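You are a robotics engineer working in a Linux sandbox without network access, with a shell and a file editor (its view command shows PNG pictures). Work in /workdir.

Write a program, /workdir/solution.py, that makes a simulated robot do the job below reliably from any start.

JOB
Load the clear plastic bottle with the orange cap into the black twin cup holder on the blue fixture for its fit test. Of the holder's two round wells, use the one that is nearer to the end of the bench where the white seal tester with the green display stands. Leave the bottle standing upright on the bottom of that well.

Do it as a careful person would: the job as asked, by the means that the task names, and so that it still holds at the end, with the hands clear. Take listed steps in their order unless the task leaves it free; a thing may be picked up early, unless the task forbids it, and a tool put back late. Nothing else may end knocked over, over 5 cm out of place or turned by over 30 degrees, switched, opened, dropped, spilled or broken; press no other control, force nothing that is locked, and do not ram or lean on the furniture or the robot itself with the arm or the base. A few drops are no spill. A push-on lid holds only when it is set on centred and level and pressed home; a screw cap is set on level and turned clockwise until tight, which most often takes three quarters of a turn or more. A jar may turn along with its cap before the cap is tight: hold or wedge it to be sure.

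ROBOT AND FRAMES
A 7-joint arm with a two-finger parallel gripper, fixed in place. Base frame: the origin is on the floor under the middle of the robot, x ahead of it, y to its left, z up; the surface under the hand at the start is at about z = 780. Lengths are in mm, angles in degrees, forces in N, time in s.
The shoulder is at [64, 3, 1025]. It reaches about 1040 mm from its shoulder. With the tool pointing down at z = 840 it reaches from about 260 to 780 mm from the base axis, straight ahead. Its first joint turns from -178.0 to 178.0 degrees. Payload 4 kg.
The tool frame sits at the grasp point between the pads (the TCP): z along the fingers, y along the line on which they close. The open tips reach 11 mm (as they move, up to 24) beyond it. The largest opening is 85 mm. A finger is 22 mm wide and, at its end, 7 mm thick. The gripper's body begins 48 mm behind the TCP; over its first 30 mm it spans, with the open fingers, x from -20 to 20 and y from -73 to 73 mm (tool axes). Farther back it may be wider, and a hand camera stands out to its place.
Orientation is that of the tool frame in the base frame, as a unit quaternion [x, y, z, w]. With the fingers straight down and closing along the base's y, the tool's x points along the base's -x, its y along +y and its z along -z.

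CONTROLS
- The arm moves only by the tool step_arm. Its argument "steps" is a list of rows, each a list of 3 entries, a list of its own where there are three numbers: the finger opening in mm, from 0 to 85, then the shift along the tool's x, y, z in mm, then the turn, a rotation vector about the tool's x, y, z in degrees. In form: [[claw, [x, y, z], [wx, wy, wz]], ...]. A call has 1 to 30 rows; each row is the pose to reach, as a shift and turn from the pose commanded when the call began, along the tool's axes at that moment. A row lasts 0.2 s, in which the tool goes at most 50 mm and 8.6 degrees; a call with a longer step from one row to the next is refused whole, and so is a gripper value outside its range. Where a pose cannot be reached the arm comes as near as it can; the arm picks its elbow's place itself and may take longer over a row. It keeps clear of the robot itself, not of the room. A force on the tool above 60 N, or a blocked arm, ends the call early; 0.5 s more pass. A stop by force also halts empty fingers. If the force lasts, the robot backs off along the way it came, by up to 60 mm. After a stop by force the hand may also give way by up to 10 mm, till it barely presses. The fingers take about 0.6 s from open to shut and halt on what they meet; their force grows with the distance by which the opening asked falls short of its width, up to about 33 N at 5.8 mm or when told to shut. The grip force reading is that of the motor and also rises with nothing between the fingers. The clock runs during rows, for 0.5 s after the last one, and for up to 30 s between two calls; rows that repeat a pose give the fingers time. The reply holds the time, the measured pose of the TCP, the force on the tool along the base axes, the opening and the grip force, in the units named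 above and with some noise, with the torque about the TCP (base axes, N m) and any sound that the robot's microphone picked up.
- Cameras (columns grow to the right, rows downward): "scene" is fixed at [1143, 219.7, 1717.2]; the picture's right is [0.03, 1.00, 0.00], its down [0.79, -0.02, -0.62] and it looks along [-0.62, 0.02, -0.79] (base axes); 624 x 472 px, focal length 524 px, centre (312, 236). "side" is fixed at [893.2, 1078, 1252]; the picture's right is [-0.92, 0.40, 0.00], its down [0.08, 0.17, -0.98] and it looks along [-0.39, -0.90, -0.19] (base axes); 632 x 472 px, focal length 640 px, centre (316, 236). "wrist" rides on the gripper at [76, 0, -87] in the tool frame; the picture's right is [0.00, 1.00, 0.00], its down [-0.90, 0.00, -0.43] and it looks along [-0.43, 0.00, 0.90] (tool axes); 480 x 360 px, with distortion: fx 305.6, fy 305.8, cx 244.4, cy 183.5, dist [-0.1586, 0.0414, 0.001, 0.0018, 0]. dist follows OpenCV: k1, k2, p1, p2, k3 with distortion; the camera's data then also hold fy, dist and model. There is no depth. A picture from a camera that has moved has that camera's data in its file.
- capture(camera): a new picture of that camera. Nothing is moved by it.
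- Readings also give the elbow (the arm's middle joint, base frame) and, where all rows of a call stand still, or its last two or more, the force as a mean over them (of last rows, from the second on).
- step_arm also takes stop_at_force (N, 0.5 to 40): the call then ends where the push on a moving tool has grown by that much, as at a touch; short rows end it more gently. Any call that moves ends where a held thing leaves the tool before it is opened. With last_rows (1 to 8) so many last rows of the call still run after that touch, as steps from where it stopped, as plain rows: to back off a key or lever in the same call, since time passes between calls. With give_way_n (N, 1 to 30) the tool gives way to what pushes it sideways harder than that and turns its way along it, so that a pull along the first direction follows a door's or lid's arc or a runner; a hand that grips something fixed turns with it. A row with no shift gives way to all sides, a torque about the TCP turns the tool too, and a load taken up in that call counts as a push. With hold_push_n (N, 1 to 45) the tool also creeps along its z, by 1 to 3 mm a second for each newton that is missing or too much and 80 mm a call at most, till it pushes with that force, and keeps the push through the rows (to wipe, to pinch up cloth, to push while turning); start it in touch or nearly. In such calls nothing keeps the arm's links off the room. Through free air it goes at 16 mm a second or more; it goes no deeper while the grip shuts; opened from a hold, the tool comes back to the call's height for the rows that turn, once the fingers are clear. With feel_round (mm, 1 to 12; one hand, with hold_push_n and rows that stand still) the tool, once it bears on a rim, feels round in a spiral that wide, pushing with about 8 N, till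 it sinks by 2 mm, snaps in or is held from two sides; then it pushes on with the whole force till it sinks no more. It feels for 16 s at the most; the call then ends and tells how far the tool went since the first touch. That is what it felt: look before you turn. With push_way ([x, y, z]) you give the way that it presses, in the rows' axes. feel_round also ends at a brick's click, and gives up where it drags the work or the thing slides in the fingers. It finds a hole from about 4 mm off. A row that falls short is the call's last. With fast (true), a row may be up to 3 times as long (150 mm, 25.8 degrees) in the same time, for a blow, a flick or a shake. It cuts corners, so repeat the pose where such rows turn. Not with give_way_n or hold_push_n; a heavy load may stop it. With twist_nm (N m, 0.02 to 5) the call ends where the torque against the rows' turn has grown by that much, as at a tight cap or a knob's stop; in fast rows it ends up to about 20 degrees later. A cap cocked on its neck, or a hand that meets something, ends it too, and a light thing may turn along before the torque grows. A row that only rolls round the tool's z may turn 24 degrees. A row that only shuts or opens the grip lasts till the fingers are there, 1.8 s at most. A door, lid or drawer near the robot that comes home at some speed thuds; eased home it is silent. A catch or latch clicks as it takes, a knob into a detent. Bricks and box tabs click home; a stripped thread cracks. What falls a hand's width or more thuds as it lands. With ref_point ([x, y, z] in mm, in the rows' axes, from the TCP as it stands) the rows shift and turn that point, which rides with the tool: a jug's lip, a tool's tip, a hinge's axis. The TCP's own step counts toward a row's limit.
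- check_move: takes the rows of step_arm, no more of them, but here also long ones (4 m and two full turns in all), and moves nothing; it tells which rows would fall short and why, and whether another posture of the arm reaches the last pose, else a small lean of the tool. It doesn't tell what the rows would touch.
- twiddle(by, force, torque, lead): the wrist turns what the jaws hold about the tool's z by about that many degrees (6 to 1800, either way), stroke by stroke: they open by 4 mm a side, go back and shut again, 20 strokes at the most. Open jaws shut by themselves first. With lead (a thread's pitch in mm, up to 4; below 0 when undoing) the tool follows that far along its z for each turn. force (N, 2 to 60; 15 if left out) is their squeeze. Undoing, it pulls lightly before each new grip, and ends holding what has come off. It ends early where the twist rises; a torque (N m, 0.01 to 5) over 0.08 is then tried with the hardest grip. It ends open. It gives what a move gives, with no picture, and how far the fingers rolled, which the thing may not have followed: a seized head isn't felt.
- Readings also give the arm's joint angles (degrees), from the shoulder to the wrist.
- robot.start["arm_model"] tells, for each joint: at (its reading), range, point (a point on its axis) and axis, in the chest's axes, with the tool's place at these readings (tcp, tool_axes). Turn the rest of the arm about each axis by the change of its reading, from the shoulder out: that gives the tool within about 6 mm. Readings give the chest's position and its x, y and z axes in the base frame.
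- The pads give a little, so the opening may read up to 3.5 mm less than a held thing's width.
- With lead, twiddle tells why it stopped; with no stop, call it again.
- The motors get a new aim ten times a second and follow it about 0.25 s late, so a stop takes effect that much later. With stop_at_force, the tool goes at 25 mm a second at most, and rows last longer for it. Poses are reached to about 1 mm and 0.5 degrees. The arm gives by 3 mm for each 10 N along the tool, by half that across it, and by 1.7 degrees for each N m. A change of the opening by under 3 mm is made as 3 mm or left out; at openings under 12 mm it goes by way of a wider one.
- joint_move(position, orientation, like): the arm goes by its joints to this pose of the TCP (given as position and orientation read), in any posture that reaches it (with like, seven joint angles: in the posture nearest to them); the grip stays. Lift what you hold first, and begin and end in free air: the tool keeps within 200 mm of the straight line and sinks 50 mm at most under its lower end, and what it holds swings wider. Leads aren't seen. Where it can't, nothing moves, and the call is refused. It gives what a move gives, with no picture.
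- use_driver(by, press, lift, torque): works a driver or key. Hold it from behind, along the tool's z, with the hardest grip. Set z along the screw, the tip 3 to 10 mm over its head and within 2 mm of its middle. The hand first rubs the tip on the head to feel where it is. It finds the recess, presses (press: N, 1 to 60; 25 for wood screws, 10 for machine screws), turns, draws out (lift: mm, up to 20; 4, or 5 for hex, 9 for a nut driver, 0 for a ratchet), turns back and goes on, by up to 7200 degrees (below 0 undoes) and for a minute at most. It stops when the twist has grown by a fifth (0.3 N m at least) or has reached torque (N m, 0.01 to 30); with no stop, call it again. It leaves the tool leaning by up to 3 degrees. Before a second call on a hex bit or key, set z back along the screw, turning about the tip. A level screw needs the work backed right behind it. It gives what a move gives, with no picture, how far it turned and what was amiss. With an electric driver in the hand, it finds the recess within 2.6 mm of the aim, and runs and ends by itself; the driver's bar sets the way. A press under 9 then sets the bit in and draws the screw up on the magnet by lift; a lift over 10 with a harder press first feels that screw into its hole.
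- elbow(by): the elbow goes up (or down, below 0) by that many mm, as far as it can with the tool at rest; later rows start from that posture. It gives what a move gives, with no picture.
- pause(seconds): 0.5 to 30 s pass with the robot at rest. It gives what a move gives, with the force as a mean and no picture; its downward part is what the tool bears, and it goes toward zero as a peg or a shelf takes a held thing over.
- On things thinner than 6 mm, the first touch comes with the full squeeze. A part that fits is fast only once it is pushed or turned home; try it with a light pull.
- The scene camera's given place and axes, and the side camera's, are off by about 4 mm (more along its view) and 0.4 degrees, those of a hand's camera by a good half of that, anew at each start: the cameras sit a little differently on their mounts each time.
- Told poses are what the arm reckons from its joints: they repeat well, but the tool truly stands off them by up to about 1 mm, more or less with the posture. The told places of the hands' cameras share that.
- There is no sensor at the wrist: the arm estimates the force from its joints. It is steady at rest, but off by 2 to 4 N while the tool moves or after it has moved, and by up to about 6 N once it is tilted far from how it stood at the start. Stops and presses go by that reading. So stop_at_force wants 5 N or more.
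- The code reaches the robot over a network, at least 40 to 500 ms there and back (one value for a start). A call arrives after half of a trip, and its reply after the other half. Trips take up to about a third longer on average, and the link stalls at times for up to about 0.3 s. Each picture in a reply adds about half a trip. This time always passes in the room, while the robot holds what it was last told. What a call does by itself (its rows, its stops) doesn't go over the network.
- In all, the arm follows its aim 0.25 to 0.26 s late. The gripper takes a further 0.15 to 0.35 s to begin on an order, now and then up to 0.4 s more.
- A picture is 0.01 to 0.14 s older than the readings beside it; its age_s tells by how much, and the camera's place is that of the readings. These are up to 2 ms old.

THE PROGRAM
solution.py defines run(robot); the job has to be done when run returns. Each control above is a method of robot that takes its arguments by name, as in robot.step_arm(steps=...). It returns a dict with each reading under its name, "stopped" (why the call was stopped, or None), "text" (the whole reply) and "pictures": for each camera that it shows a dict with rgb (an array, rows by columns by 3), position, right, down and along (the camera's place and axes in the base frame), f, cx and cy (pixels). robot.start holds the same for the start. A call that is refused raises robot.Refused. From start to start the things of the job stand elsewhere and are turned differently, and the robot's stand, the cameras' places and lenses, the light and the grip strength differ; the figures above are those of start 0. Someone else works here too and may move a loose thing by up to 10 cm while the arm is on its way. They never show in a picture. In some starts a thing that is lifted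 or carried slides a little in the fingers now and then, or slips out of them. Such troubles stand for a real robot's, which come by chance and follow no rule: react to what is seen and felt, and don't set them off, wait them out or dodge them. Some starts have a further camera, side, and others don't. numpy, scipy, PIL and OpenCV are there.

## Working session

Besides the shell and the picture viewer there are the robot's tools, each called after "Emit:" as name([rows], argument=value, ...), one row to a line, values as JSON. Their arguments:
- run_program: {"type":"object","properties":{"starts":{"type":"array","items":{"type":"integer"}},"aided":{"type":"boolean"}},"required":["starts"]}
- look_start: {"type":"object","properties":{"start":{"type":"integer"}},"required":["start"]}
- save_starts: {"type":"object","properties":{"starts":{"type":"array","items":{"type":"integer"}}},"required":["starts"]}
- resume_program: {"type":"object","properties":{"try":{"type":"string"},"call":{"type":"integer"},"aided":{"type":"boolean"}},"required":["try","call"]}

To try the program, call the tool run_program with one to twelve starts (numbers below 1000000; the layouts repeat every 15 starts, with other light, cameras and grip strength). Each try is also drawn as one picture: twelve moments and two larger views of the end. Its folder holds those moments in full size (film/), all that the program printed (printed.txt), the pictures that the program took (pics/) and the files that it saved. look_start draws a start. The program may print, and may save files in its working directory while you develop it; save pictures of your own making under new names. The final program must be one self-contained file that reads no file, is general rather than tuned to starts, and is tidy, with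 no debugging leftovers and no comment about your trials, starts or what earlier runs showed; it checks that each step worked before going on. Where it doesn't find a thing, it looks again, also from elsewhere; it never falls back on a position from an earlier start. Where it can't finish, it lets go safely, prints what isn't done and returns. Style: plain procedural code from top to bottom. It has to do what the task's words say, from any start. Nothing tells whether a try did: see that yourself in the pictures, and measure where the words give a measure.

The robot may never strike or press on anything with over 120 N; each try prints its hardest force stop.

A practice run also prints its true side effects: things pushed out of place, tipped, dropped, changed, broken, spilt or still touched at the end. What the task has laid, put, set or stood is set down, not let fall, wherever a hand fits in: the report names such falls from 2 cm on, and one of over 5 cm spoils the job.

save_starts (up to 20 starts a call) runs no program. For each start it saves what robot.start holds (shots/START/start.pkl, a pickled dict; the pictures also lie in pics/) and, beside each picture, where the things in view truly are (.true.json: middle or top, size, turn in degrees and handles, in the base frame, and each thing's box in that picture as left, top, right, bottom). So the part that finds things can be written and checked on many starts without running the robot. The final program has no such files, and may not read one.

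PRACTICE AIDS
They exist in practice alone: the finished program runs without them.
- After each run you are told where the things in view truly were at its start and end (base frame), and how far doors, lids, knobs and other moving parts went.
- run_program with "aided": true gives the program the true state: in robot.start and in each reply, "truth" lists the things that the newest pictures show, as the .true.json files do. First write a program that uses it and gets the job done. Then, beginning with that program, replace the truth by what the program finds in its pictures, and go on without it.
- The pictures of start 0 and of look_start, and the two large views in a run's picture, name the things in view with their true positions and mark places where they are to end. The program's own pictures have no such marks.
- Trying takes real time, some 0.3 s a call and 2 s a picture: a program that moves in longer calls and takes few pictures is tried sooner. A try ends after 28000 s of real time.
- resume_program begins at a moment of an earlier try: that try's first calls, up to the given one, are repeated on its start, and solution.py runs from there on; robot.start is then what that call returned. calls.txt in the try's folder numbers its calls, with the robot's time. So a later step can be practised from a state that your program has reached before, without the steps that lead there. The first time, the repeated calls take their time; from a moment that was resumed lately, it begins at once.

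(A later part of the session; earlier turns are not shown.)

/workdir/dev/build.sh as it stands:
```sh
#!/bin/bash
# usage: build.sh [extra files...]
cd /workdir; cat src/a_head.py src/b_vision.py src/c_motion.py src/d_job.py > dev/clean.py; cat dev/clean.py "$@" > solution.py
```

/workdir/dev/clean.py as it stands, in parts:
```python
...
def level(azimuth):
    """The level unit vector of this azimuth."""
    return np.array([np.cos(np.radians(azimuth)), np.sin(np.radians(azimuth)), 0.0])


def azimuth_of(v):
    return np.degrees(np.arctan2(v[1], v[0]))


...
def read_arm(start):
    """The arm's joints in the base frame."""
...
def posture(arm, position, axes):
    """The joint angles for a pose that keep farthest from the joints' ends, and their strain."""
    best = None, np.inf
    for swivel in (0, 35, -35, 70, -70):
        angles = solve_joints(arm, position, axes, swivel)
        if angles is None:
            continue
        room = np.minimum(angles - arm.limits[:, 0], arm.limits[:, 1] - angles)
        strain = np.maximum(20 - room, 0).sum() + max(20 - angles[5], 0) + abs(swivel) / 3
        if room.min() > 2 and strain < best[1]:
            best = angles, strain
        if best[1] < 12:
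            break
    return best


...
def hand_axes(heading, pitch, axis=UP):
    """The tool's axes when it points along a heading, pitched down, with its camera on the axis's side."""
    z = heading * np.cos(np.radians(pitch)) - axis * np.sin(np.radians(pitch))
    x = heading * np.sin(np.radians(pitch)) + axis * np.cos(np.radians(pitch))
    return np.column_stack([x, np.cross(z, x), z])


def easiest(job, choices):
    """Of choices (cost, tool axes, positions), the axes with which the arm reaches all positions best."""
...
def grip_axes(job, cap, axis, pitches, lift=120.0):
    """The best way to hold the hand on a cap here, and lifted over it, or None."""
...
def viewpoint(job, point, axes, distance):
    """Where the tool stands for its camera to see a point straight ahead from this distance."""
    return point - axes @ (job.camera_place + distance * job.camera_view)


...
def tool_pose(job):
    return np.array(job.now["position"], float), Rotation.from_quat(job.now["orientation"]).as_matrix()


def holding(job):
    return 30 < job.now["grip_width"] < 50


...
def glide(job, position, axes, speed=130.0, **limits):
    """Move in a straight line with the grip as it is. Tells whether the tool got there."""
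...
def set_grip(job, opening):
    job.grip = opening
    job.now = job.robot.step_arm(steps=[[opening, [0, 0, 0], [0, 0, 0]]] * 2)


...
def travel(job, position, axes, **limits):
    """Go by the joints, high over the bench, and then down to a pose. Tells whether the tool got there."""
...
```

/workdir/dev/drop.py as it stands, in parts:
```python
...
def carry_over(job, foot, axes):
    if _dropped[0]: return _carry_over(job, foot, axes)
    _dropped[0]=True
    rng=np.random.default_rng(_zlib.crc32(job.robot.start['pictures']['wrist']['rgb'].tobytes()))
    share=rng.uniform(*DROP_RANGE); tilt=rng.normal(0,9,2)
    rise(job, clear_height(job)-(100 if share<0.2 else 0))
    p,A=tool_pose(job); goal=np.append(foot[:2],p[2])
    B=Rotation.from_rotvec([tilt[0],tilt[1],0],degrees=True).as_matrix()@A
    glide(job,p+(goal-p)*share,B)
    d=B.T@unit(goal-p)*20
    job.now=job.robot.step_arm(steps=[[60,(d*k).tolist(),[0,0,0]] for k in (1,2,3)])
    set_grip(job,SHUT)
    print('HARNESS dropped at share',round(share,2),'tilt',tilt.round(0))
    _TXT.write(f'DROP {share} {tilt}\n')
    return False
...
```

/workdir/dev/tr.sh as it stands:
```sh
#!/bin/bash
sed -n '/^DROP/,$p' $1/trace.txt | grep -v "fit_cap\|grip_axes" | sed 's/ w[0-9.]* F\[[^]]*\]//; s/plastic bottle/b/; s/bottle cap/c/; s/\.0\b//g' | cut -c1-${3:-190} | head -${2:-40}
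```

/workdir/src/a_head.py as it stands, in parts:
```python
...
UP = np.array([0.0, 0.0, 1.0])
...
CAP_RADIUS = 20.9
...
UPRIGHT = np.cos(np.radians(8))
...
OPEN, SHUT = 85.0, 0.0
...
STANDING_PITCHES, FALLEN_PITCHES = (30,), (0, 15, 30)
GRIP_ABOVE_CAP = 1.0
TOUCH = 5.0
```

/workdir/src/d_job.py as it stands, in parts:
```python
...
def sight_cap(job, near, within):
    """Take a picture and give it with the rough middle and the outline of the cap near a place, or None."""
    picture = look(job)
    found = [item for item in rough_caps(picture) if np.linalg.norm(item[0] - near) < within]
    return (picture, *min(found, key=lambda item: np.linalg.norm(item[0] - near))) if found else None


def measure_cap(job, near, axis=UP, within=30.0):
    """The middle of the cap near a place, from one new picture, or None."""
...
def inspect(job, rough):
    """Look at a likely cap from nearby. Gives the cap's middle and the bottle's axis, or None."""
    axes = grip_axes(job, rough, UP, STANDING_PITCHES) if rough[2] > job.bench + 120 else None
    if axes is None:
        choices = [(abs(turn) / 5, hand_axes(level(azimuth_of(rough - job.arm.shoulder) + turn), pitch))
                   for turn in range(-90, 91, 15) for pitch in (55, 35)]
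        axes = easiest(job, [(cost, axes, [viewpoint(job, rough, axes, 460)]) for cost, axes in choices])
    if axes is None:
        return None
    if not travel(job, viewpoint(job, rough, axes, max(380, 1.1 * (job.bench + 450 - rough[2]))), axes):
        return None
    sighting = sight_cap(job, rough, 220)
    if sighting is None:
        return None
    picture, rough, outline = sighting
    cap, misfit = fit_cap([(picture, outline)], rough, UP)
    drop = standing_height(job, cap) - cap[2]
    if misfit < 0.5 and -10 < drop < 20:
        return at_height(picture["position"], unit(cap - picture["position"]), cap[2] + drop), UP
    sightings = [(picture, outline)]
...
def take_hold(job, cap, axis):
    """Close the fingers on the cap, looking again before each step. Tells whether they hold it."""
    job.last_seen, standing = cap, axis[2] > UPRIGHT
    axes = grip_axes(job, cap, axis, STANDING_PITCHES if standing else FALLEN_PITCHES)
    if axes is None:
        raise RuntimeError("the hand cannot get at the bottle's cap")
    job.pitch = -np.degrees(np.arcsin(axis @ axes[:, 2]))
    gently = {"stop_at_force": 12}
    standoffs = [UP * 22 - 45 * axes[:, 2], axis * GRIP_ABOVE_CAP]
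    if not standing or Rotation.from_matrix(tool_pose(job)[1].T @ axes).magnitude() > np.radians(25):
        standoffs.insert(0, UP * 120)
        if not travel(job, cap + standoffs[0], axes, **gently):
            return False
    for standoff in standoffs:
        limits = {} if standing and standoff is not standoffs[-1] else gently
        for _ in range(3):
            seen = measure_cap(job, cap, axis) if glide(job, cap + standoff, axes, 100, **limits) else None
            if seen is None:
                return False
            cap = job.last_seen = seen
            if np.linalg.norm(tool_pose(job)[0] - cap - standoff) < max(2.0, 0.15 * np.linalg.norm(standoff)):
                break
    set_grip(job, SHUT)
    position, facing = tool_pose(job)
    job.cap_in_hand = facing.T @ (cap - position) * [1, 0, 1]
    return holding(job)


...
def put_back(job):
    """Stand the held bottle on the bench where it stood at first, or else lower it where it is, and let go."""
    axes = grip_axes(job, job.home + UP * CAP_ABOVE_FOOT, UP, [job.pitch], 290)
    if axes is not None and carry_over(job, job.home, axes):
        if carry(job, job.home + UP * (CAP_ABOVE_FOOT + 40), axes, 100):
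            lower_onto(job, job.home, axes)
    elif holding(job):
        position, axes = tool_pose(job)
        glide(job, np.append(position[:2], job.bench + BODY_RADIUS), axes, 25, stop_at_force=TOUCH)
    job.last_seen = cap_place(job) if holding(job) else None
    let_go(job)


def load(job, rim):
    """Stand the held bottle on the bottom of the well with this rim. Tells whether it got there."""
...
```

View /workdir/runs/011_start5/film.png

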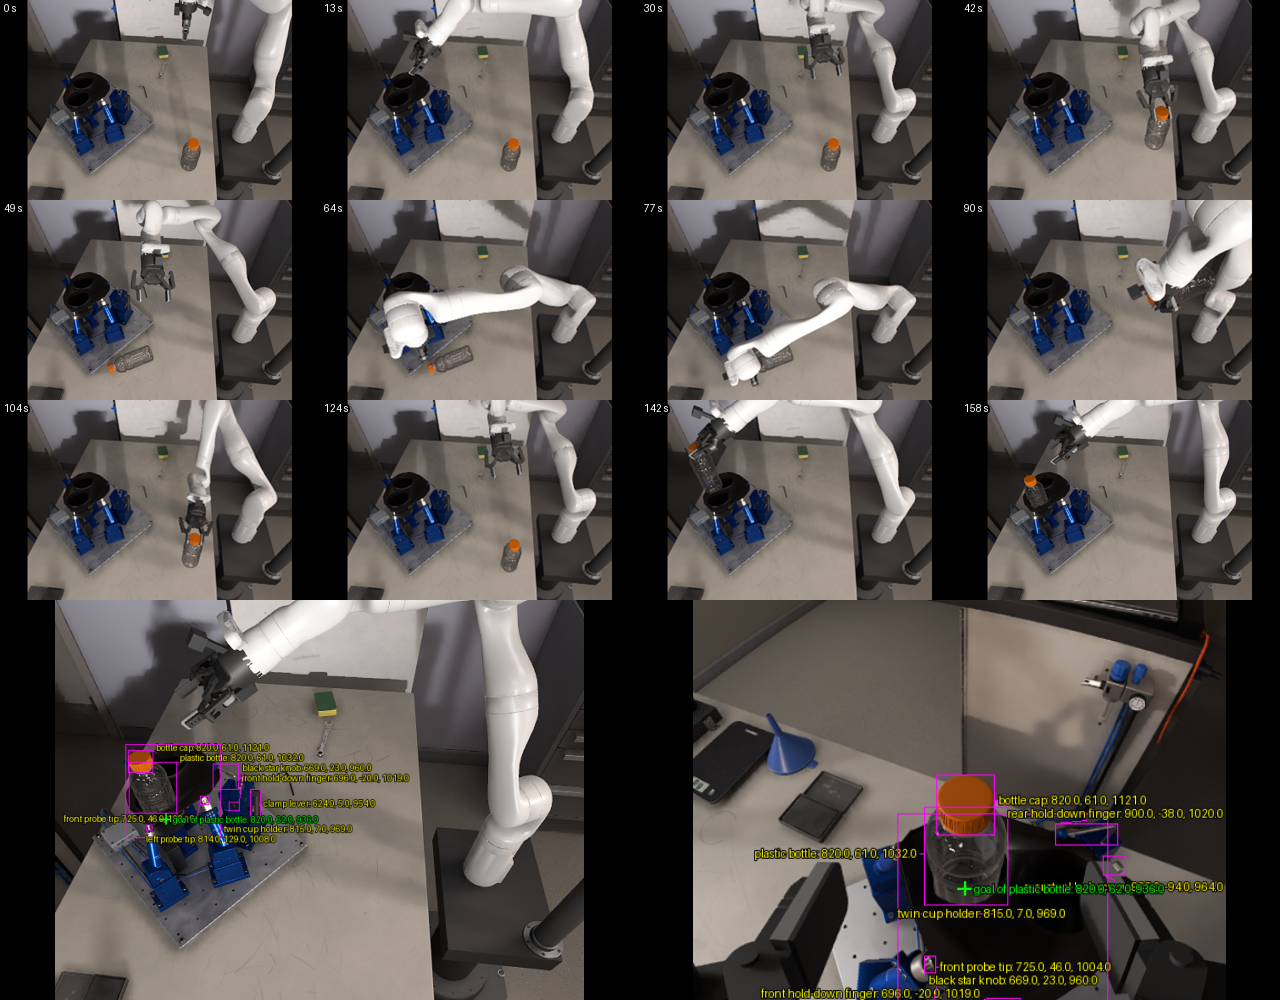

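```bash
cd /workdir && python3 - <<'E'
import re,glob,numpy as np
for d in sorted(glob.glob('runs/00[89]_*'),key=lambda x:int(x.split('start')[1])%15):
    t=open(d+'/trace.txt').read()
    t=t[t.index('likely_caps'):]
    Q=np.array([eval(m) for m in re.findall(r' q(\[[^]]*\])',t)])
    if d.startswith('runs/008') or int(d.split('start')[1])%15 in (0,3,12): print(int(d.split('start')[1])%15,Q[0].tolist(),Q[2].tolist(),Q.min(0).tolist(),Q.max(0).tolist())
E
```

```text
0 [13, 1, -10, 112, -70, 46, 94] [34, 36, -11, 108, -124, 28, 149] [3, 1, -16, 56, -124, 26, 52] [44, 36, 23, 112, -47, 51, 149]
0 [24, 4, -2, 98, -61, 47, 79] [38, 35, -6, 108, -123, 30, 147] [4, 4, -9, 57, -123, 29, 54] [46, 35, 26, 112, -49, 51, 147]
1 [-27, 10, 1, 92, -55, 105, 113] [-12, 29, -9, 123, -63, 65, 148] [-27, 5, -9, 58, -63, 27, 50] [-1, 32, 9, 123, -46, 105, 148]
2 [-15, 10, 1, 101, -52, 101, 123] [-2, 21, -9, 123, -65, 66, 141] [-15, 3, -12, 56, -74, 29, 50] [4, 33, 12, 126, -48, 101, 148]
3 [-52, 17, 0, 92, -48, 109, 127] [-34, 29, -10, 122, -63, 65, 147] [-52, 6, -10, 49, -63, 18, 29] [1, 36, 12, 122, -32, 109, 147]
3 [-50, 17, 2, 92, -48, 109, 128] [-34, 29, -10, 123, -63, 65, 147] [-50, 6, -10, 50, -63, 18, 29] [1, 36, 11, 123, -32, 109, 147]
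4 [-67, 27, -34, 82, -36, 108, 120] [-50, 36, -38, 119, -43, 60, 136] [-67, 11, -42, 57, -51, 20, 40] [-14, 36, -16, 119, -26, 108, 136]
5 [106, -64, 71, 87, 4, 93, 70] [115, -71, 82, 118, 14, 57, 71] [106, -73, 61, 59, -3, 18, 14] [146, -32, 123, 124, 23, 93, 72]
6 [-65, 26, -34, 84, -35, 109, 121] [-48, 35, -38, 121, -42, 60, 138] [-65, 9, -41, 58, -51, 19, 40] [-14, 35, -16, 121, -27, 109, 138]
7 [-27, 16, 1, 93, -46, 110, 128] [-16, 23, -6, 120, -55, 76, 143] [-27, 4, -8, 57, -62, 28, 49] [-1, 32, 9, 125, -46, 110, 150]
8 [-7, 18, 0, 90, -49, 107, 125] [11, 30, -8, 119, -64, 65, 145] [-7, 8, -10, 58, -69, 32, 53] [11, 32, 19, 119, -49, 107, 145]
9 [-43, 17, 0, 92, -47, 109, 127] [-30, 24, -7, 119, -56, 74, 142] [-43, 5, -10, 59, -62, 27, 49] [-7, 32, 5, 123, -44, 109, 148]
10 [-29, 9, 0, 93, -54, 106, 114] [-14, 28, -10, 124, -62, 65, 148] [-29, 4, -10, 58, -62, 28, 49] [-2, 32, 8, 124, -45, 106, 148]
11 [-4, 7, -1, 106, -60, 86, 114] [11, 23, -12, 120, -80, 53, 136] [-6, 7, -14, 58, -89, 31, 52] [15, 32, 16, 121, -50, 86, 145]
12 [-50, 42, -70, 78, -18, 107, 105] [-39, 49, -65, 120, -16, 56, 117] [-55, 23, -87, 55, -34, 18, 32] [-15, 49, -29, 120, -12, 107, 117]
13 [-40, 17, 1, 92, -47, 110, 127] [-29, 23, -5, 120, -56, 76, 144] [-40, 4, -9, 57, -62, 25, 48] [-3, 32, 5, 125, -43, 110, 150]
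14 [-17, 5, 1, 107, -58, 87, 115] [-2, 22, -10, 122, -80, 54, 137] [-17, 5, -13, 58, -91, 28, 50] [3, 32, 10, 123, -46, 87, 148]
```

```bash
cd /workdir && python3 - <<'E'
p='src/c_motion.py'; s=open(p).read()
s=s.replace('''        strain = np.maximum(20 - room, 0).sum() + max(20 - angles[5], 0) + abs(swivel) / 3
        if room.min() > 2 and strain < best[1]:''','''        strain = np.maximum(20 - room, 0).sum() + max(20 - angles[5], 0) + max(-20 - angles[1], 0) + abs(swivel) / 3
        if room.min() > 2 and angles[1] > -45 and strain < best[1]:''')
s=s.replace('''    return 30 < job.now["grip_width"] < 50''','''    return abs(job.now["grip_width"] - 2 * CAP_RADIUS) < 4.5''')
open(p,'w').write(s)

p='src/d_job.py'; s=open(p).read()
old=s[s.index('    axes = grip_axes(job, rough, UP, STANDING_PITCHES) if'):s.index('    sighting = sight_cap(job, rough, 220)')]
new='''    distance, outward = max(380, job.bench + 460 - rough[2]), azimuth_of(rough - job.arm.shoulder)
    views = [(abs(turn) / 3 + abs(pitch - 50) / 2, hand_axes(level(outward + turn), pitch))
             for turn in range(-60, 61, 20) for pitch in (30, 50, 65)]
    axes = easiest(job, [(cost, axes, [viewpoint(job, rough, axes, distance)]) for cost, axes in views])
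    if axes is None or not travel(job, viewpoint(job, rough, axes, distance), axes):
        return None
'''
s=s.replace(old,new)
old=s[s.index('    gently = {"stop_at_force": 12}'):s.index('        for _ in range(3):\n            seen = measure_cap(job, cap, axis) if')]
new='''    if not travel(job, cap + UP * 120, axes, stop_at_force=BUMP):
        return False
    for standoff in (UP * 120, UP * 22 - 45 * axes[:, 2], axis * GRIP_ABOVE_CAP):
'''
s=s.replace(old,new)
s=s.replace('''        for _ in range(3):
            seen = measure_cap(job, cap, axis) if glide(job, cap + standoff, axes, 100, **limits) else None
            if seen is None:
                return False
            cap = job.last_seen = seen
            if np.linalg.norm(tool_pose(job)[0] - cap - standoff) < max(2.0, 0.15 * np.linalg.norm(standoff)):
                break
''','''        near_enough = max(2.0, 0.15 * np.linalg.norm(standoff))
        for attempt in range(4):
            there = np.linalg.norm(tool_pose(job)[0] - cap - standoff) < near_enough
            if there and attempt > 0:
                break
            if not there and not glide(job, cap + standoff, axes, 25, stop_at_force=BUMP):
                return False
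            cap = measure_cap(job, cap, axis)
            if cap is None:
                return False
            job.last_seen = cap
''')
s=s.replace('''    job.last_seen, standing = cap, axis[2] > UPRIGHT
    axes = grip_axes(job, cap, axis, STANDING_PITCHES if standing else FALLEN_PITCHES)''','''    job.last_seen = cap
    axes = grip_axes(job, cap, axis, STANDING_PITCHES if axis[2] > UPRIGHT else FALLEN_PITCHES)''')
open(p,'w').write(s)
p='src/a_head.py'; s=open(p).read()
s=s.replace("TOUCH = 5.0\n","TOUCH, BUMP = 5.0, 12.0\n")
open(p,'w').write(s)
E
sed -i 's/^DROP_RANGE=.*/DROP_RANGE=(0.85,1.0)/; s/tilt=rng.normal(0,9,2)/tilt=rng.normal(0,1,2)/; s/d=B.T@unit(goal-p)\*20/d=B.T@unit(goal-p)*4/' dev/drop.py
dev/build.sh dev/trace.py dev/drop.py
cat > dev/test_plan.py <<'E'
import sys,pickle,time; sys.path.insert(0,'dev')
from clean import *
st=pickle.load(open('shots/0/start.pkl','rb'))
camera, facing = st["pictures"]["wrist"], Rotation.from_quat(st["orientation"]).as_matrix()
job=SimpleNamespace(arm=read_arm(st),bench=780.,holder=np.array([826,13,1016.]),side=1,camera_place=facing.T @ (camera["position"] - st["position"]),camera_view=facing.T @ camera["along"])
for h in [(456,544,964),(372,236,964),(444,99,964),(329,198,964),(250,224,964),(200,150,964),(250,60,964),(540,20,964),(520,640,964),(220,620,964),(820,62,1120),(883,-86,1120),(250,200,816),(700,450,816),(500,-200,816)]:
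    rough=np.array(h,float)
    distance, outward = max(380, job.bench + 460 - rough[2]), azimuth_of(rough - job.arm.shoulder)
    views = [(abs(turn) / 3 + abs(pitch - 50) / 2, hand_axes(level(outward + turn), pitch)) for turn in range(-60, 61, 20) for pitch in (30, 50, 65)]
    axes = easiest(job, [(cost, axes, [viewpoint(job, rough, axes, distance)]) for cost, axes in views])
    v=viewpoint(job,rough,axes,distance); q=posture(job.arm,v,axes)
    g=grip_axes(job,rough,UP,(30,)) if h[2]>900 else None
    print(h,v.round(),round(np.degrees(np.arcsin(-axes[2,2]))),q[0].round(), None if g is None else (round(azimuth_of(g[:,2])),[None if (a:=posture(job.arm,rough+UP*z,g)[0]) is None else a.round().astype(int).tolist() for z in (172,0)]))
E
python3 dev/test_plan.py
```

```text
(456, 544, 964) [ 399.  465. 1217.] 50 [54.  9.  0. 79. -0. 52.  0.] (74, [[42, 20, 0, 94, -72, 29, 87], [42, 35, 0, 108, -122, 33, 144]])
(372, 236, 964) [ 349.  218. 1233.] 65 [ 37. -10.   0.  86.  -0.  79.   0.] (97, [[-5, 10, 0, 109, -58, 86, 120], [-5, 28, 0, 124, -65, 69, 151]])
(444, 99, 964) [ 416.   91. 1233.] 65 [14. -9.  0. 86. -0. 79.  0.] (74, [[-27, 10, 0, 108, -58, 85, 120], [-27, 28, 0, 123, -65, 69, 150]])
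(329, 198, 964) [ 306.  181. 1233.] 65 [ 36. -18.   0.  92.  -0.  81.   1.] (106, [[-10, 10, 0, 108, -51, 96, 127], [-10, 28, 0, 123, -53, 75, 154]])
(250, 224, 964) [ 240.  197. 1233.] 65 [ 28. -20.   0.  93. -16.  88.  39.] (130, [[3, 11, 0, 106, -45, 103, 134], [3, 29, 0, 121, -45, 80, 156]])
(200, 150, 964) [ 209.  123. 1233.] 65 [ -1. -16.   0.  90. -26. 112. 100.] (137, [[-6, 8, 0, 110, -34, 111, 145], [-6, 27, 0, 125, -32, 83, 164]])
(250, 60, 964) [ 229.   79. 1233.] 65 [  66.  -17.    0.   91.   26.  112. -100.] (108, [[-36, 8, 0, 111, -34, 112, 146], [-36, 27, 0, 126, -31, 82, 164]])
(540, 20, 964) [ 443.   16. 1217.] 50 [  2. -18.   0. 103.  -0.  55.   1.] (42, [[-30, 7, 0, 112, -69, 62, 109], [-30, 26, 0, 128, -91, 56, 150]])
(520, 640, 964) [ 463.  561. 1217.] 50 [54. 26.  0. 55. -0. 59.  0.] (74, [[44, 35, 0, 70, -56, 31, 68], [45, 46, 0, 84, -102, 26, 120]])
(220, 620, 964) [ 196.  526. 1217.] 50 [75.  4.  0. 84. -0. 52.  0.] (96, [[62, 16, 0, 100, -75, 30, 91], [62, 32, 0, 114, -124, 35, 148]])
(820, 62, 1120) [ 643.   47. 1324.] 30 [ 4.  1.  0. 83. -0. 36.  1.] (25, [[-6, 30, 0, 50, -35, 50, 41], [-6, 32, 0, 78, -64, 29, 77]])
(883, -86, 1120) [ 706.  -68. 1324.] 30 [-6.  9.  0. 73. -0. 37.  0.] (4, [[-11, 39, 0, 33, -17, 50, 19], [-11, 38, 0, 66, -40, 20, 45]])
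(250, 200, 816) [ 244.   92. 1112.] 50 [-32. -14.   0. 120. -34.  95. 122.] None
(700, 450, 816) [ 612.  387. 1112.] 50 [35. 23.  0. 78. -0. 39.  0.] None
(500, -200, 816) [ 401. -156. 1112.] 50 [-25. -18.   0. 122.  -1.  36.   1.] None
```

Emit:
run_program(starts=[3,5,12,9], aided=true)

```text
start 3: the program ran to its end; ended at 169 s after 78 calls; force stops 0; side effects: bottle was dropped, not set down; picture: runs/012_start3/film.png
truly, at the start (base frame, mm): plastic bottle middle [444.0, 99.0, 875.0], turned -171.0 degrees; front cup well top [870.0, 12.0, 936.0], turned -129.0 degrees; bottle cap middle [444.0, 99.0, 965.0], turned -171.0 degrees; clamp lever middle [674.0, -45.0, 954.0], turned to 0.0 degrees (shut 0.0, open 75.0); black star knob middle [719.0, -27.0, 960.0], turned to 0.0 degrees (shut 0.0, open 270.0); brass thumb screw middle [686.0, -53.0, 921.0], turned to 0.0 degrees (shut 0.0, open 360.0); front hold-down finger middle [746.0, -70.0, 1019.0], turned to 0.0 degrees (shut 0.0, open 80.0)
truly, at the end (base frame, mm): plastic bottle middle [870.0, 12.0, 1032.0], turned 93.0 degrees; front cup well top [870.0, 12.0, 936.0], turned -129.0 degrees; bottle cap middle [869.0, 12.0, 1121.0], turned 93.0 degrees; front hold-down finger middle [746.0, -70.0, 1019.0], turned to 0.0 degrees (shut 0.0, open 80.0); front probe tip middle [775.0, -4.0, 1004.0], slid to 3.4 (shut 0.0, open 4.0); left probe tip middle [864.0, 79.0, 1008.0], slid to 2.9 (shut 0.0, open 4.0); twin cup holder middle [865.0, -43.0, 969.0], turned -129.0 degrees; black star knob middle [719.0, -27.0, 960.0], turned to 0.0 degrees (shut 0.0, open 270.0); clamp lever middle [674.0, -45.0, 954.0], turned to 0.0 degrees (shut 0.0, open 75.0);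 rear hold-down finger middle [950.0, -88.0, 1020.0], turned to -0.0 degrees (shut 0.0, open 80.0); brass thumb screw middle [686.0, -53.0, 921.0], turned to 0.0 degrees (shut 0.0, open 360.0); rear steel lock screw middle [955.0, -144.0, 964.0], turned to 0.0 degrees (shut 0.0, open 180.0)
truly, parts that move: clamp lever turns from 0 (shut) to 75 (open) degrees: 0 at the start, 0 to 0 on the way, 0 at the end; black star knob turns from 0 (shut) to 270 (open) degrees: 0 at the start, 0 to 0 on the way, 0 at the end; brass thumb screw turns from 0 (shut) to 360 (open) degrees: 0 at the start, 0 to 0 on the way, 0 at the end; front hold-down finger turns from 0 (shut) to 80 (open) degrees: 0 at the start, 0 to 0 on the way, 0 at the end; front probe tip slides from 0 (shut) to 4 (open) mm: 3.2 at the start, 3.2 to 3.4 on the way, 3.4 at the end; left probe tip slides from 0 (shut) to 4 (open) mm: 3 at the start, 2.9 to 3 on the way, 2.9 at the end; rear hold-down finger turns from 0 (shut) to 80 (open) degrees: -0 at the start, -0 to -0 on the way, -0 at the end; rear steel lock screw turns from 0 (shut) to 180 (open) degrees: 0 at the start, 0 to 0 on the way, 0 at the end
HARNESS dropped at share 0.88 tilt [ 1. -0.]
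Done: the bottle stands upright on the bottom of the well nearer to the seal tester.

start 5: the program ran to its end; ended at 194 s after 79 calls; force stops 0; side effects: none; picture: runs/012_start5/film.png
truly, at the start (base frame, mm): plastic bottle middle [329.0, 198.0, 875.0], turned -162.0 degrees; clamp lever middle [624.0, 5.0, 954.0], turned to 0.0 degrees (shut 0.0, open 75.0); front hold-down finger middle [696.0, -20.0, 1019.0], turned to 0.0 degrees (shut 0.0, open 80.0); black star knob middle [669.0, 23.0, 960.0], turned to 0.0 degrees (shut 0.0, open 270.0); hex key middle [602.0, -210.0, 782.0], turned -70.0 degrees; spanner middle [505.0, -420.0, 784.0], turned -96.0 degrees
truly, at the end (base frame, mm): plastic bottle middle [820.0, 61.0, 1032.0], turned 42.0 degrees; front cup well top [820.0, 62.0, 936.0], turned -129.0 degrees; bottle cap middle [820.0, 61.0, 1121.0], turned 42.0 degrees; front hold-down finger middle [696.0, -20.0, 1019.0], turned to 0.0 degrees (shut 0.0, open 80.0); front probe tip middle [725.0, 46.0, 1004.0], slid to 3.4 (shut 0.0, open 4.0); twin cup holder middle [815.0, 7.0, 969.0], turned -129.0 degrees; left probe tip middle [814.0, 129.0, 1008.0], slid to 2.9 (shut 0.0, open 4.0); black star knob middle [669.0, 23.0, 960.0], turned to 0.0 degrees (shut 0.0, open 270.0); rear hold-down finger middle [900.0, -38.0, 1020.0], turned to -0.0 degrees (shut 0.0, open 80.0); clamp lever middle [624.0, 5.0, 954.0], turned to 0.0 degrees (shut 0.0, open 75.0); rear steel lock screw middle [905.0, -94.0, 964.0], turned to 0.0 degrees (shut 0.0, open 180.0)
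truly, parts that move: clamp lever turns from 0 (shut) to 75 (open) degrees: 0 at the start, 0 to 0 on the way, 0 at the end; front hold-down finger turns from 0 (shut) to 80 (open) degrees: 0 at the start, 0 to 0 on the way, 0 at the end; black star knob turns from 0 (shut) to 270 (open) degrees: 0 at the start, 0 to 0 on the way, 0 at the end; front probe tip slides from 0 (shut) to 4 (open) mm: 3.2 at the start, 3.2 to 3.4 on the way, 3.4 at the end; left probe tip slides from 0 (shut) to 4 (open) mm: 3 at the start, 2.9 to 3 on the way, 2.9 at the end; rear hold-down finger turns from 0 (shut) to 80 (open) degrees: -0 at the start, -0 to -0 on the way, -0 at the end; rear steel lock screw turns from 0 (shut) to 180 (open) degrees: 0 at the start, 0 to 0 on the way, 0 at the end; front finger sleeve slides from 0 (shut) to 1 (open) mm: 0.1 at the start, 0.1 to 0.1 on the way, 0.1 at the end
HARNESS dropped at share 0.92 tilt [ 0. -1.]
Done: the bottle stands upright on the bottom of the well nearer to the seal tester.

start 12: the program ran to its end; ended at 173 s after 79 calls; force stops 0; side effects: none; picture: runs/012_start12/film.png
truly, at the start (base frame, mm): plastic bottle middle [250.0, 224.0, 875.0], turned -131.0 degrees; front cup well top [820.0, 112.0, 936.0], turned -129.0 degrees; bottle cap middle [250.0, 224.0, 965.0], turned -131.0 degrees; clamp lever middle [624.0, 55.0, 954.0], turned to 0.0 degrees (shut 0.0, open 75.0); front hold-down finger middle [696.0, 30.0, 1019.0], turned to 0.0 degrees (shut 0.0, open 80.0); black star knob middle [669.0, 73.0, 960.0], turned to 0.0 degrees (shut 0.0, open 270.0); brass thumb screw middle [636.0, 47.0, 921.0], turned to 0.0 degrees (shut 0.0, open 360.0); front probe tip middle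 [725.0, 96.0, 1004.0], slid to 3.2 (shut 0.0, open 4.0)
truly, at the end (base frame, mm): plastic bottle middle [822.0, 113.0, 1032.0], turned 167.0 degrees; front cup well top [820.0, 112.0, 936.0], turned -129.0 degrees; bottle cap middle [822.0, 113.0, 1121.0], turned 167.0 degrees; front hold-down finger middle [696.0, 30.0, 1019.0], turned to 0.0 degrees (shut 0.0, open 80.0); front probe tip middle [725.0, 96.0, 1004.0], slid to 3.4 (shut 0.0, open 4.0); twin cup holder middle [815.0, 57.0, 969.0], turned -129.0 degrees; left probe tip middle [814.0, 179.0, 1008.0], slid to 2.9 (shut 0.0, open 4.0); black star knob middle [669.0, 73.0, 960.0], turned to 0.0 degrees (shut 0.0, open 270.0); rear hold-down finger middle [900.0, 12.0, 1020.0], turned to -0.0 degrees (shut 0.0, open 80.0); clamp lever middle [624.0, 55.0, 954.0], turned to 0.0 degrees (shut 0.0, open 75.0); rear steel lock screw middle [905.0, -44.0, 964.0], turned to 0.0 degrees (shut 0.0, open 180.0)
truly, parts that move: clamp lever turns from 0 (shut) to 75 (open) degrees: 0 at the start, 0 to 0 on the way, 0 at the end; front hold-down finger turns from 0 (shut) to 80 (open) degrees: 0 at the start, 0 to 0 on the way, 0 at the end; black star knob turns from 0 (shut) to 270 (open) degrees: 0 at the start, 0 to 0 on the way, 0 at the end; brass thumb screw turns from 0 (shut) to 360 (open) degrees: 0 at the start, 0 to 0 on the way, 0 at the end; front probe tip slides from 0 (shut) to 4 (open) mm: 3.2 at the start, 3.2 to 3.4 on the way, 3.4 at the end; left probe tip slides from 0 (shut) to 4 (open) mm: 3 at the start, 2.9 to 3 on the way, 2.9 at the end; rear hold-down finger turns from 0 (shut) to 80 (open) degrees: -0 at the start, -0 to -0 on the way, -0 at the end; rear steel lock screw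 turns from 0 (shut) to 180 (open) degrees: 0 at the start, 0 to 0 on the way, 0 at the end
HARNESS dropped at share 0.87 tilt [ 1. -2.]
Done: the bottle stands upright on the bottom of the well nearer to the seal tester.

start 9: the program ran to its end; ended at 210 s after 78 calls; force stops 0; side effects: none; picture: runs/012_start9/film.png
truly, at the start (base frame, mm): plastic bottle middle [421.0, 157.0, 875.0], turned -74.0 degrees; front cup well top [820.0, 12.0, 936.0], turned -129.0 degrees; clamp lever middle [624.0, -45.0, 954.0], turned to 0.0 degrees (shut 0.0, open 75.0); bottle cap middle [421.0, 157.0, 965.0], turned -74.0 degrees; front hold-down finger middle [696.0, -70.0, 1019.0], turned to 0.0 degrees (shut 0.0, open 80.0); brass thumb screw middle [636.0, -53.0, 921.0], turned to 0.0 degrees (shut 0.0, open 360.0); black star knob middle [669.0, -27.0, 960.0], turned to 0.0 degrees (shut 0.0, open 270.0)
truly, at the end (base frame, mm): plastic bottle middle [821.0, 14.0, 1032.0], turned 106.0 degrees; front cup well top [820.0, 12.0, 936.0], turned -129.0 degrees; bottle cap middle [820.0, 14.0, 1121.0], turned 106.0 degrees; front hold-down finger middle [696.0, -70.0, 1019.0], turned to 0.0 degrees (shut 0.0, open 80.0); front probe tip middle [725.0, -4.0, 1004.0], slid to 3.4 (shut 0.0, open 4.0); twin cup holder middle [815.0, -43.0, 969.0], turned -129.0 degrees; left probe tip middle [814.0, 79.0, 1008.0], slid to 2.9 (shut 0.0, open 4.0); black star knob middle [669.0, -27.0, 960.0], turned to 0.0 degrees (shut 0.0, open 270.0); rear hold-down finger middle [900.0, -88.0, 1020.0], turned to -0.0 degrees (shut 0.0, open 80.0); clamp lever middle [624.0, -45.0, 954.0], turned to 0.0 degrees (shut 0.0, open 75.0); rear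 steel lock screw middle [905.0, -144.0, 964.0], turned to 0.0 degrees (shut 0.0, open 180.0)
truly, parts that move: clamp lever turns from 0 (shut) to 75 (open) degrees: 0 at the start, 0 to 0 on the way, 0 at the end; front hold-down finger turns from 0 (shut) to 80 (open) degrees: 0 at the start, 0 to 0 on the way, 0 at the end; brass thumb screw turns from 0 (shut) to 360 (open) degrees: 0 at the start, 0 to 0 on the way, 0 at the end; black star knob turns from 0 (shut) to 270 (open) degrees: 0 at the start, 0 to 0 on the way, 0 at the end; front probe tip slides from 0 (shut) to 4 (open) mm: 3.2 at the start, 3.2 to 3.4 on the way, 3.4 at the end; left probe tip slides from 0 (shut) to 4 (open) mm: 3 at the start, 2.9 to 3 on the way, 2.9 at the end; rear hold-down finger turns from 0 (shut) to 80 (open) degrees: -0 at the start, -0 to -0 on the way, -0 at the end; rear steel lock screw turns from 0 (shut) to 180 (open) degrees: 0 at the start, 0 to 0 on the way, 0 at the end
HARNESS dropped at share 0.94 tilt [-3.  1.]
Done: the bottle stands upright on the bottom of the well nearer to the seal tester.
```

```bash
cd /workdir && dev/tr.sh runs/012_start3 200 150 | grep -v "measure_cap\|triang\|inspect" | awk 'NR<=52'; for s in 5 12 9; do grep -h "^find_bottle" runs/012_start$s/trace.txt | sed -n 2p; done
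```

```text
DROP 0.876601576063208 [ 1.35596791 -0.28963733]
load([869.5, 11.5, 1017.3]) -> False
set_grip(85.00) -> None @59.4 [718.3, 42.9, 1265.5] q[-21, 58, -2, 1, -65, 108, 64]  
 look wrist #9 [('b', [564, 532, 816])]
 look scene #10 [('b', [564, 537, 816])]
 likely_caps(pic) -> ([468, 541, 817.8],[175.3, 907.6, 817.8])
   glide([402.3, 454.2, 1112.5],[0.39, 0.51, -0.77]) -> True @65.3 [402.7, 454.9, 1111] q[52, 9, -1, 98, 0, 32, 0]  
  travel([402.3, 454.2, 1112.5],[0.39, 0.51, -0.77]) -> True @65.3 [402.7, 454.9, 1111] q[52, 9, -1, 98, 0, 32, 0]  
  look wrist #11 [('b', [569, 577, 816]), ('c', [480, 589, 818])]
  glide([356.1, 554.7, 1137.3],[0.39, 0.51, -0.77]) -> True @67.2 [355.7, 554.5, 1138] q[66, 17, 1, 83, 12, 41, -19]  
  look wrist #12 [('b', [569, 577, 816]), ('c', [480, 589, 818])]
  glide([483.9, 458.4, 1137.3],[0.39, 0.51, -0.77]) -> True @69.5 [485.2, 457.8, 1136.8] q[41, 17, -5, 83, -6, 41, 11]  
  look wrist #13 [('b', [569, 577, 816]), ('c', [480, 589, 818])]
  fallen_axis() -> ([-0.99, 0.13, 0],1.89)
find_bottle() -> ([482.1, 588.8, 820.9],[-0.99, 0.13, 0])
 travel([482.1, 588.8, 940.9],[0.26, -0.03, -0.97]) -> True @76.1 [482.2, 588.9, 941] q[60, 64, -1, 21, 15, 90, 113]  
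  look wrist #14 [('b', [569, 577, 816]), ('c', [480, 589, 818])]
 glide([466.6, 591, 891.2],[0.26, -0.03, -0.97],25) -> True @79.2 [466.8, 591.4, 890.8] q[61, 62, -1, 33, 15, 80, 109]  
  look wrist #15 [('b', [569, 577, 816]), ('c', [480, 589, 818])]
 glide([479, 589.3, 821.4],[0.26, -0.03, -0.97],25) -> True @83.1 [478.7, 589.1, 821.7] q[60, 66, -1, 38, 16, 71, 108]  
  look wrist #16 [('b', [569, 577, 816]), ('c', [480, 589, 818])]
 glide([480.4, 589, 819.4],[0.26, -0.03, -0.97],25) -> True @84.2 [480.5, 588.9, 819] q[60, 66, -1, 38, 16, 70, 108]  
  look wrist #17 [('b', [569, 577, 816]), ('c', [480, 589, 818])]
 set_grip(0.00) -> None @86.5 [480.3, 589, 819.2] q[60, 66, -1, 38, 16, 70, 108]  
take_hold([482.1, 588.8, 820.9],[-0.99, 0.13, 0]) -> True
 glide([480.3, 589, 1125.3],[0.26, -0.03, -0.97]) -> False @89.3 [479.8, 588.1, 989.2] q[60, 68, -1, 2, 16, 103, 116]  
 glide([427.9, 95.4, 1125.3],[0.26, -0.03, -0.97]) -> True @94 [428.6, 95.3, 1125.7] q[23, -1, 3, 95, 7, 73, 151]  
  glide([428.6, 95.3, 1266.3],[0.26, -0.03, -0.97]) -> True @96.4 [428.7, 95.3, 1266.6] q[23, 2, 3, 65, 6, 99, 155]  
 travel([427.9, 95.4, 1266.3],[0.09, 0.33, -0.94]) -> True @101.4 [428, 95.2, 1266.1] q[1, 6, 2, 63, -20, 105, 70]  
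 travel([427.9, 95.4, 1266.3],[0.26, 0.93, -0.26]) -> True @104.8 [428.1, 95.3, 1266.4] q[-29, 6, 5, 102, -70, 103, 113]  
turn_upright() -> None
  glide([443.8, 99.4, 1267.3],[0.26, 0.93, -0.26],130.00) -> True @106.2 [443.4, 100.1, 1266.7] q[-32, 8, 0, 100, -70, 101, 112]  
    look wrist #18 [('b', [444, 103, 1177]), ('c', [444, 101, 1266])]
  check_hold() -> True inhand [-1.7, -0, 0.8]
 carry_over([443.8, 99.5, 781.3],[0.26, 0.93, -0.26]) -> True
 glide([443.7, 99.2, 1007.1],[0.26, 0.93, -0.26],100) -> True @109.8 [442.9, 98.2, 1007.8] q[-32, 33, 0, 123, -69, 82, 157]  
  glide([443.7, 99.2, 974.1],[0.26, 0.93, -0.26],25) -> True @111.9 [443.9, 98.7, 973.7] q[-32, 39, 0, 124, -70, 80, 163]  
  glide([443.7, 99.2, 959.1],[0.26, 0.93, -0.26],8) -> False @114.3 [443.3, 99.2, 965.8] q[-32, 40, 0, 124, -70, 80, 164] stopped in row 9: the force 
    look wrist #19 [('b', [444, 102, 876]), ('c', [444, 101, 966])]
  check_hold() -> True inhand [-1.5, 0, 1]
 lower_onto([443.8, 99.5, 781.3],[0.26, 0.93, -0.26]) -> True
 set_grip(85.00) -> None @116.2 [443.2, 99.3, 965.7] q[-32, 40, 0, 124, -70, 80, 164]  
 glide([425.3, 34.1, 1013.7],[0.26, 0.93, -0.26],70) -> True @118.3 [425.8, 33.8, 1013.8] q[-40, 34, 3, 118, -60, 90, 156]  
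put_back() -> None
   glide([425.8, 33.8, 1137.3],[0.26, 0.93, -0.26]) -> True @120.1 [425.8, 34.1, 1137.2] q[-40, 20, 2, 110, -62, 100, 137]  
  travel([415.2, 92.6, 1233.5],[0.41, 0.11, -0.91]) -> True @127.6 [414.9, 92.6, 1233.9] q[11, -10, -2, 86, -1, 79, 1]  
  look wrist #20 [('b', [444, 104, 875]), ('c', [444, 104, 965])]
find_bottle() -> ([444.4, 104.6, 965.3],[0, 0, 1])
  glide([444.4, 104.6, 1085.3],[0.22, 0.84, -0.5]) -> True @137.4 [444.6, 104.9, 1085] q[-26, 14, 0, 114, -60, 80, 128]  
 travel([444.4, 104.6, 1085.3],[0.22, 0.84, -0.5]) -> True @137.4 [444.6, 104.9, 1085] q[-26, 14, 0, 114, -60, 80, 128]  
  look wrist #21 [('b', [444, 104, 875]), ('c', [444, 104, 965])]
 glide([433.8, 65.3, 1007.8],[0.22, 0.84, -0.5],25) -> True @141.9 [433.4, 64.7, 1007.4] q[-31, 24, 2, 118, -58, 77, 143]  
find_bottle() -> ([427.4, 250.8, 819.3],[-0.78, 0.63, 0.0])
find_bottle() -> ([469.1, 383.0, 826.6],[0.0, 1.0, 0.0])
find_bottle() -> ([508.9, 287.1, 827.6],[-0.23, 0.97, 0.0])
```

View /workdir/runs/012_start3/film.png

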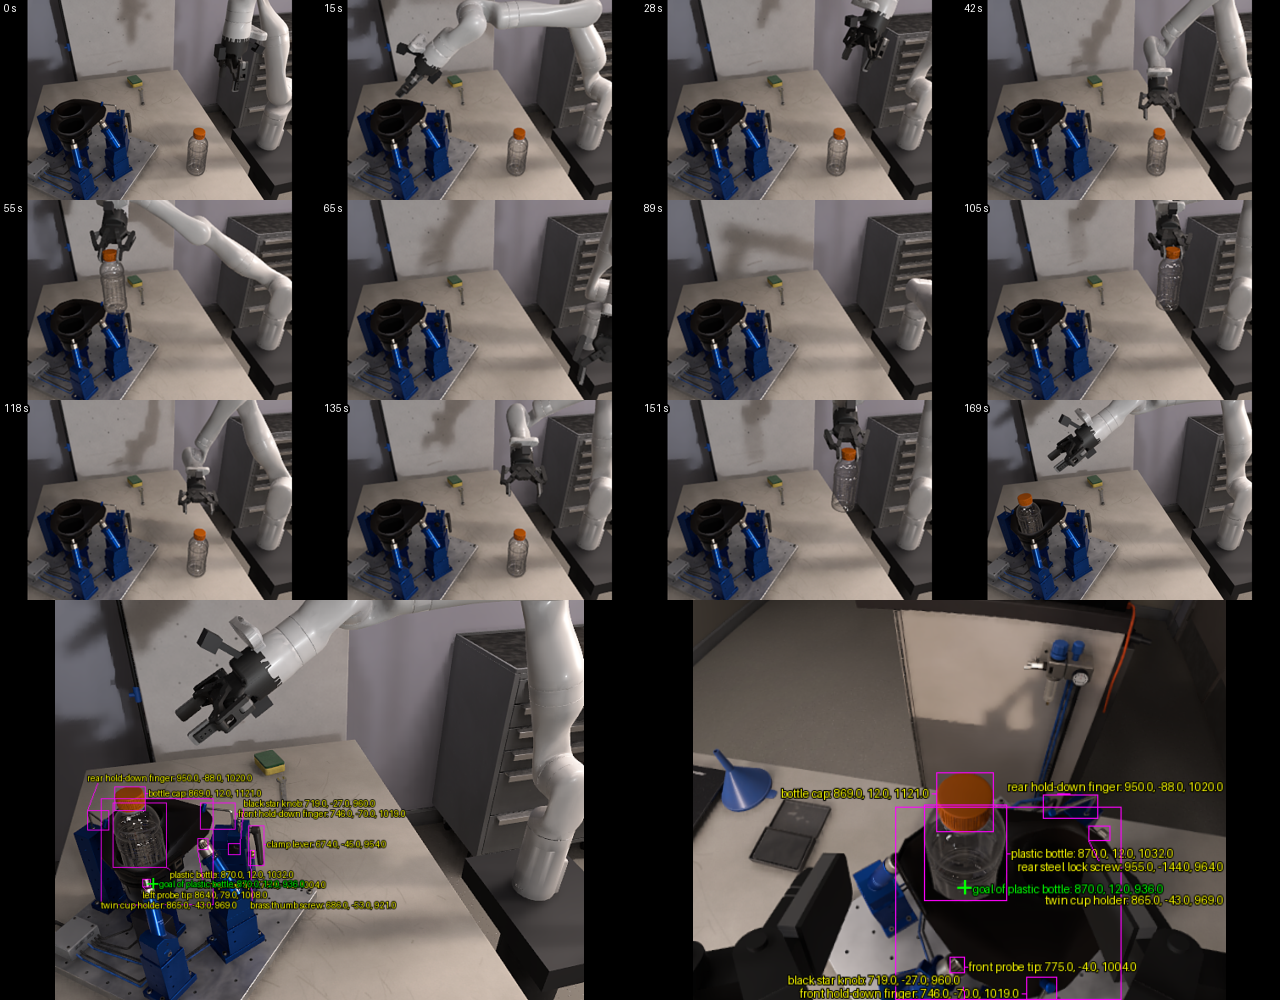

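```bash
cd /workdir && tail -14 runs/012_start3/trace.txt | sed 's/ q\[[^]]*\]//' | cut -c1-200; cat runs/012_start3/printed.txt | tail -5 | cut -c1-200
cat > dev/drop2.py <<'E'


import zlib as _zlib
_carry_over2=_carry_over
def carry_over(job, foot, axes):
    if _dropped[0]: return _carry_over2(job, foot, axes)
    _dropped[0]=True
    k=int(round((foot[1]-12)/50))+(3 if foot[0]>850 else 0)
    other=max(job.wells,key=lambda w:np.linalg.norm((w-foot)[:2]))
    spot=[foot,np.append(other[:2],foot[2]),foot+[-14,-12,0],foot+[-45,-50,0]][k]
    _carry_over2(job,spot,axes)
    set_grip(job,OPEN); set_grip(job,SHUT)
    print('HARNESS dropped, mode',k); _TXT.write(f'DROP {k}\n')
    return False
E
dev/build.sh dev/trace.py dev/drop.py dev/drop2.py
```

```text
 glide([869.9, 11.6, 1219.3],[0.85, 0.16, -0.5],50) -> True @156.8 [869.5, 12.1, 1219.9] w40.9 F[2.4, 2.1, 0.7]  
  glide([869.9, 11.6, 1131.3],[0.85, 0.16, -0.5],25) -> True @161.2 [870.1, 10.7, 1130.6] w40.9 F[1.2, 1.8, 0.1]  
  glide([869.9, 11.6, 1116.3],[0.85, 0.16, -0.5],8) -> False @163.9 [870.1, 11.9, 1121.5] w40.9 F[2.8, 0.3, 2.5] stopped in row 10: the force on the tool changed by as much as was asked; the commanded
    look wrist #25 [('plastic bottle', [870.0, 12.0, 1032.0]), ('bottle cap', [870.0, 12.0, 1121.0])]
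   measure_cap([869.7, 11.8, 1118.5]) -> [868.8, 11.6, 1119.6]
  check_hold() -> True inhand [-2.3, 0.0, -0.2]
 lower_onto([869.5, 11.5, 937.3],[0.85, 0.16, -0.5]) -> True
load([869.5, 11.5, 1017.3]) -> True
set_grip(85.00) -> None @165.8 [869.9, 11.3, 1121.1] w84.7 F[1.8, 1.1, 1.4]  
glide([810.5, -0.2, 1186.3],[0.85, 0.16, -0.5],70) -> True @168.0 [810.6, 0.6, 1186.6] w84.7 F[0.8, 0.2, 1.3]  
 glide([761.5, -9.8, 1226.7],[0.85, 0.17, -0.5]) -> True @169.3 [761.6, -9.4, 1226.3] w84.7 F[1.3, 0.8, -0.3]  
  look wrist #26 [('plastic bottle', [870.0, 12.0, 1032.0]), ('bottle cap', [869.0, 12.0, 1121.0])]
 measure_cap([869.5, 11.5, 1121.3]) -> [867.9, 11.9, 1120.4]
stands_in([869.5, 11.5, 1017.3]) -> True
HARNESS dropped at share 0.88 tilt [ 1. -0.]
Done: the bottle stands upright on the bottom of the well nearer to the seal tester.
```

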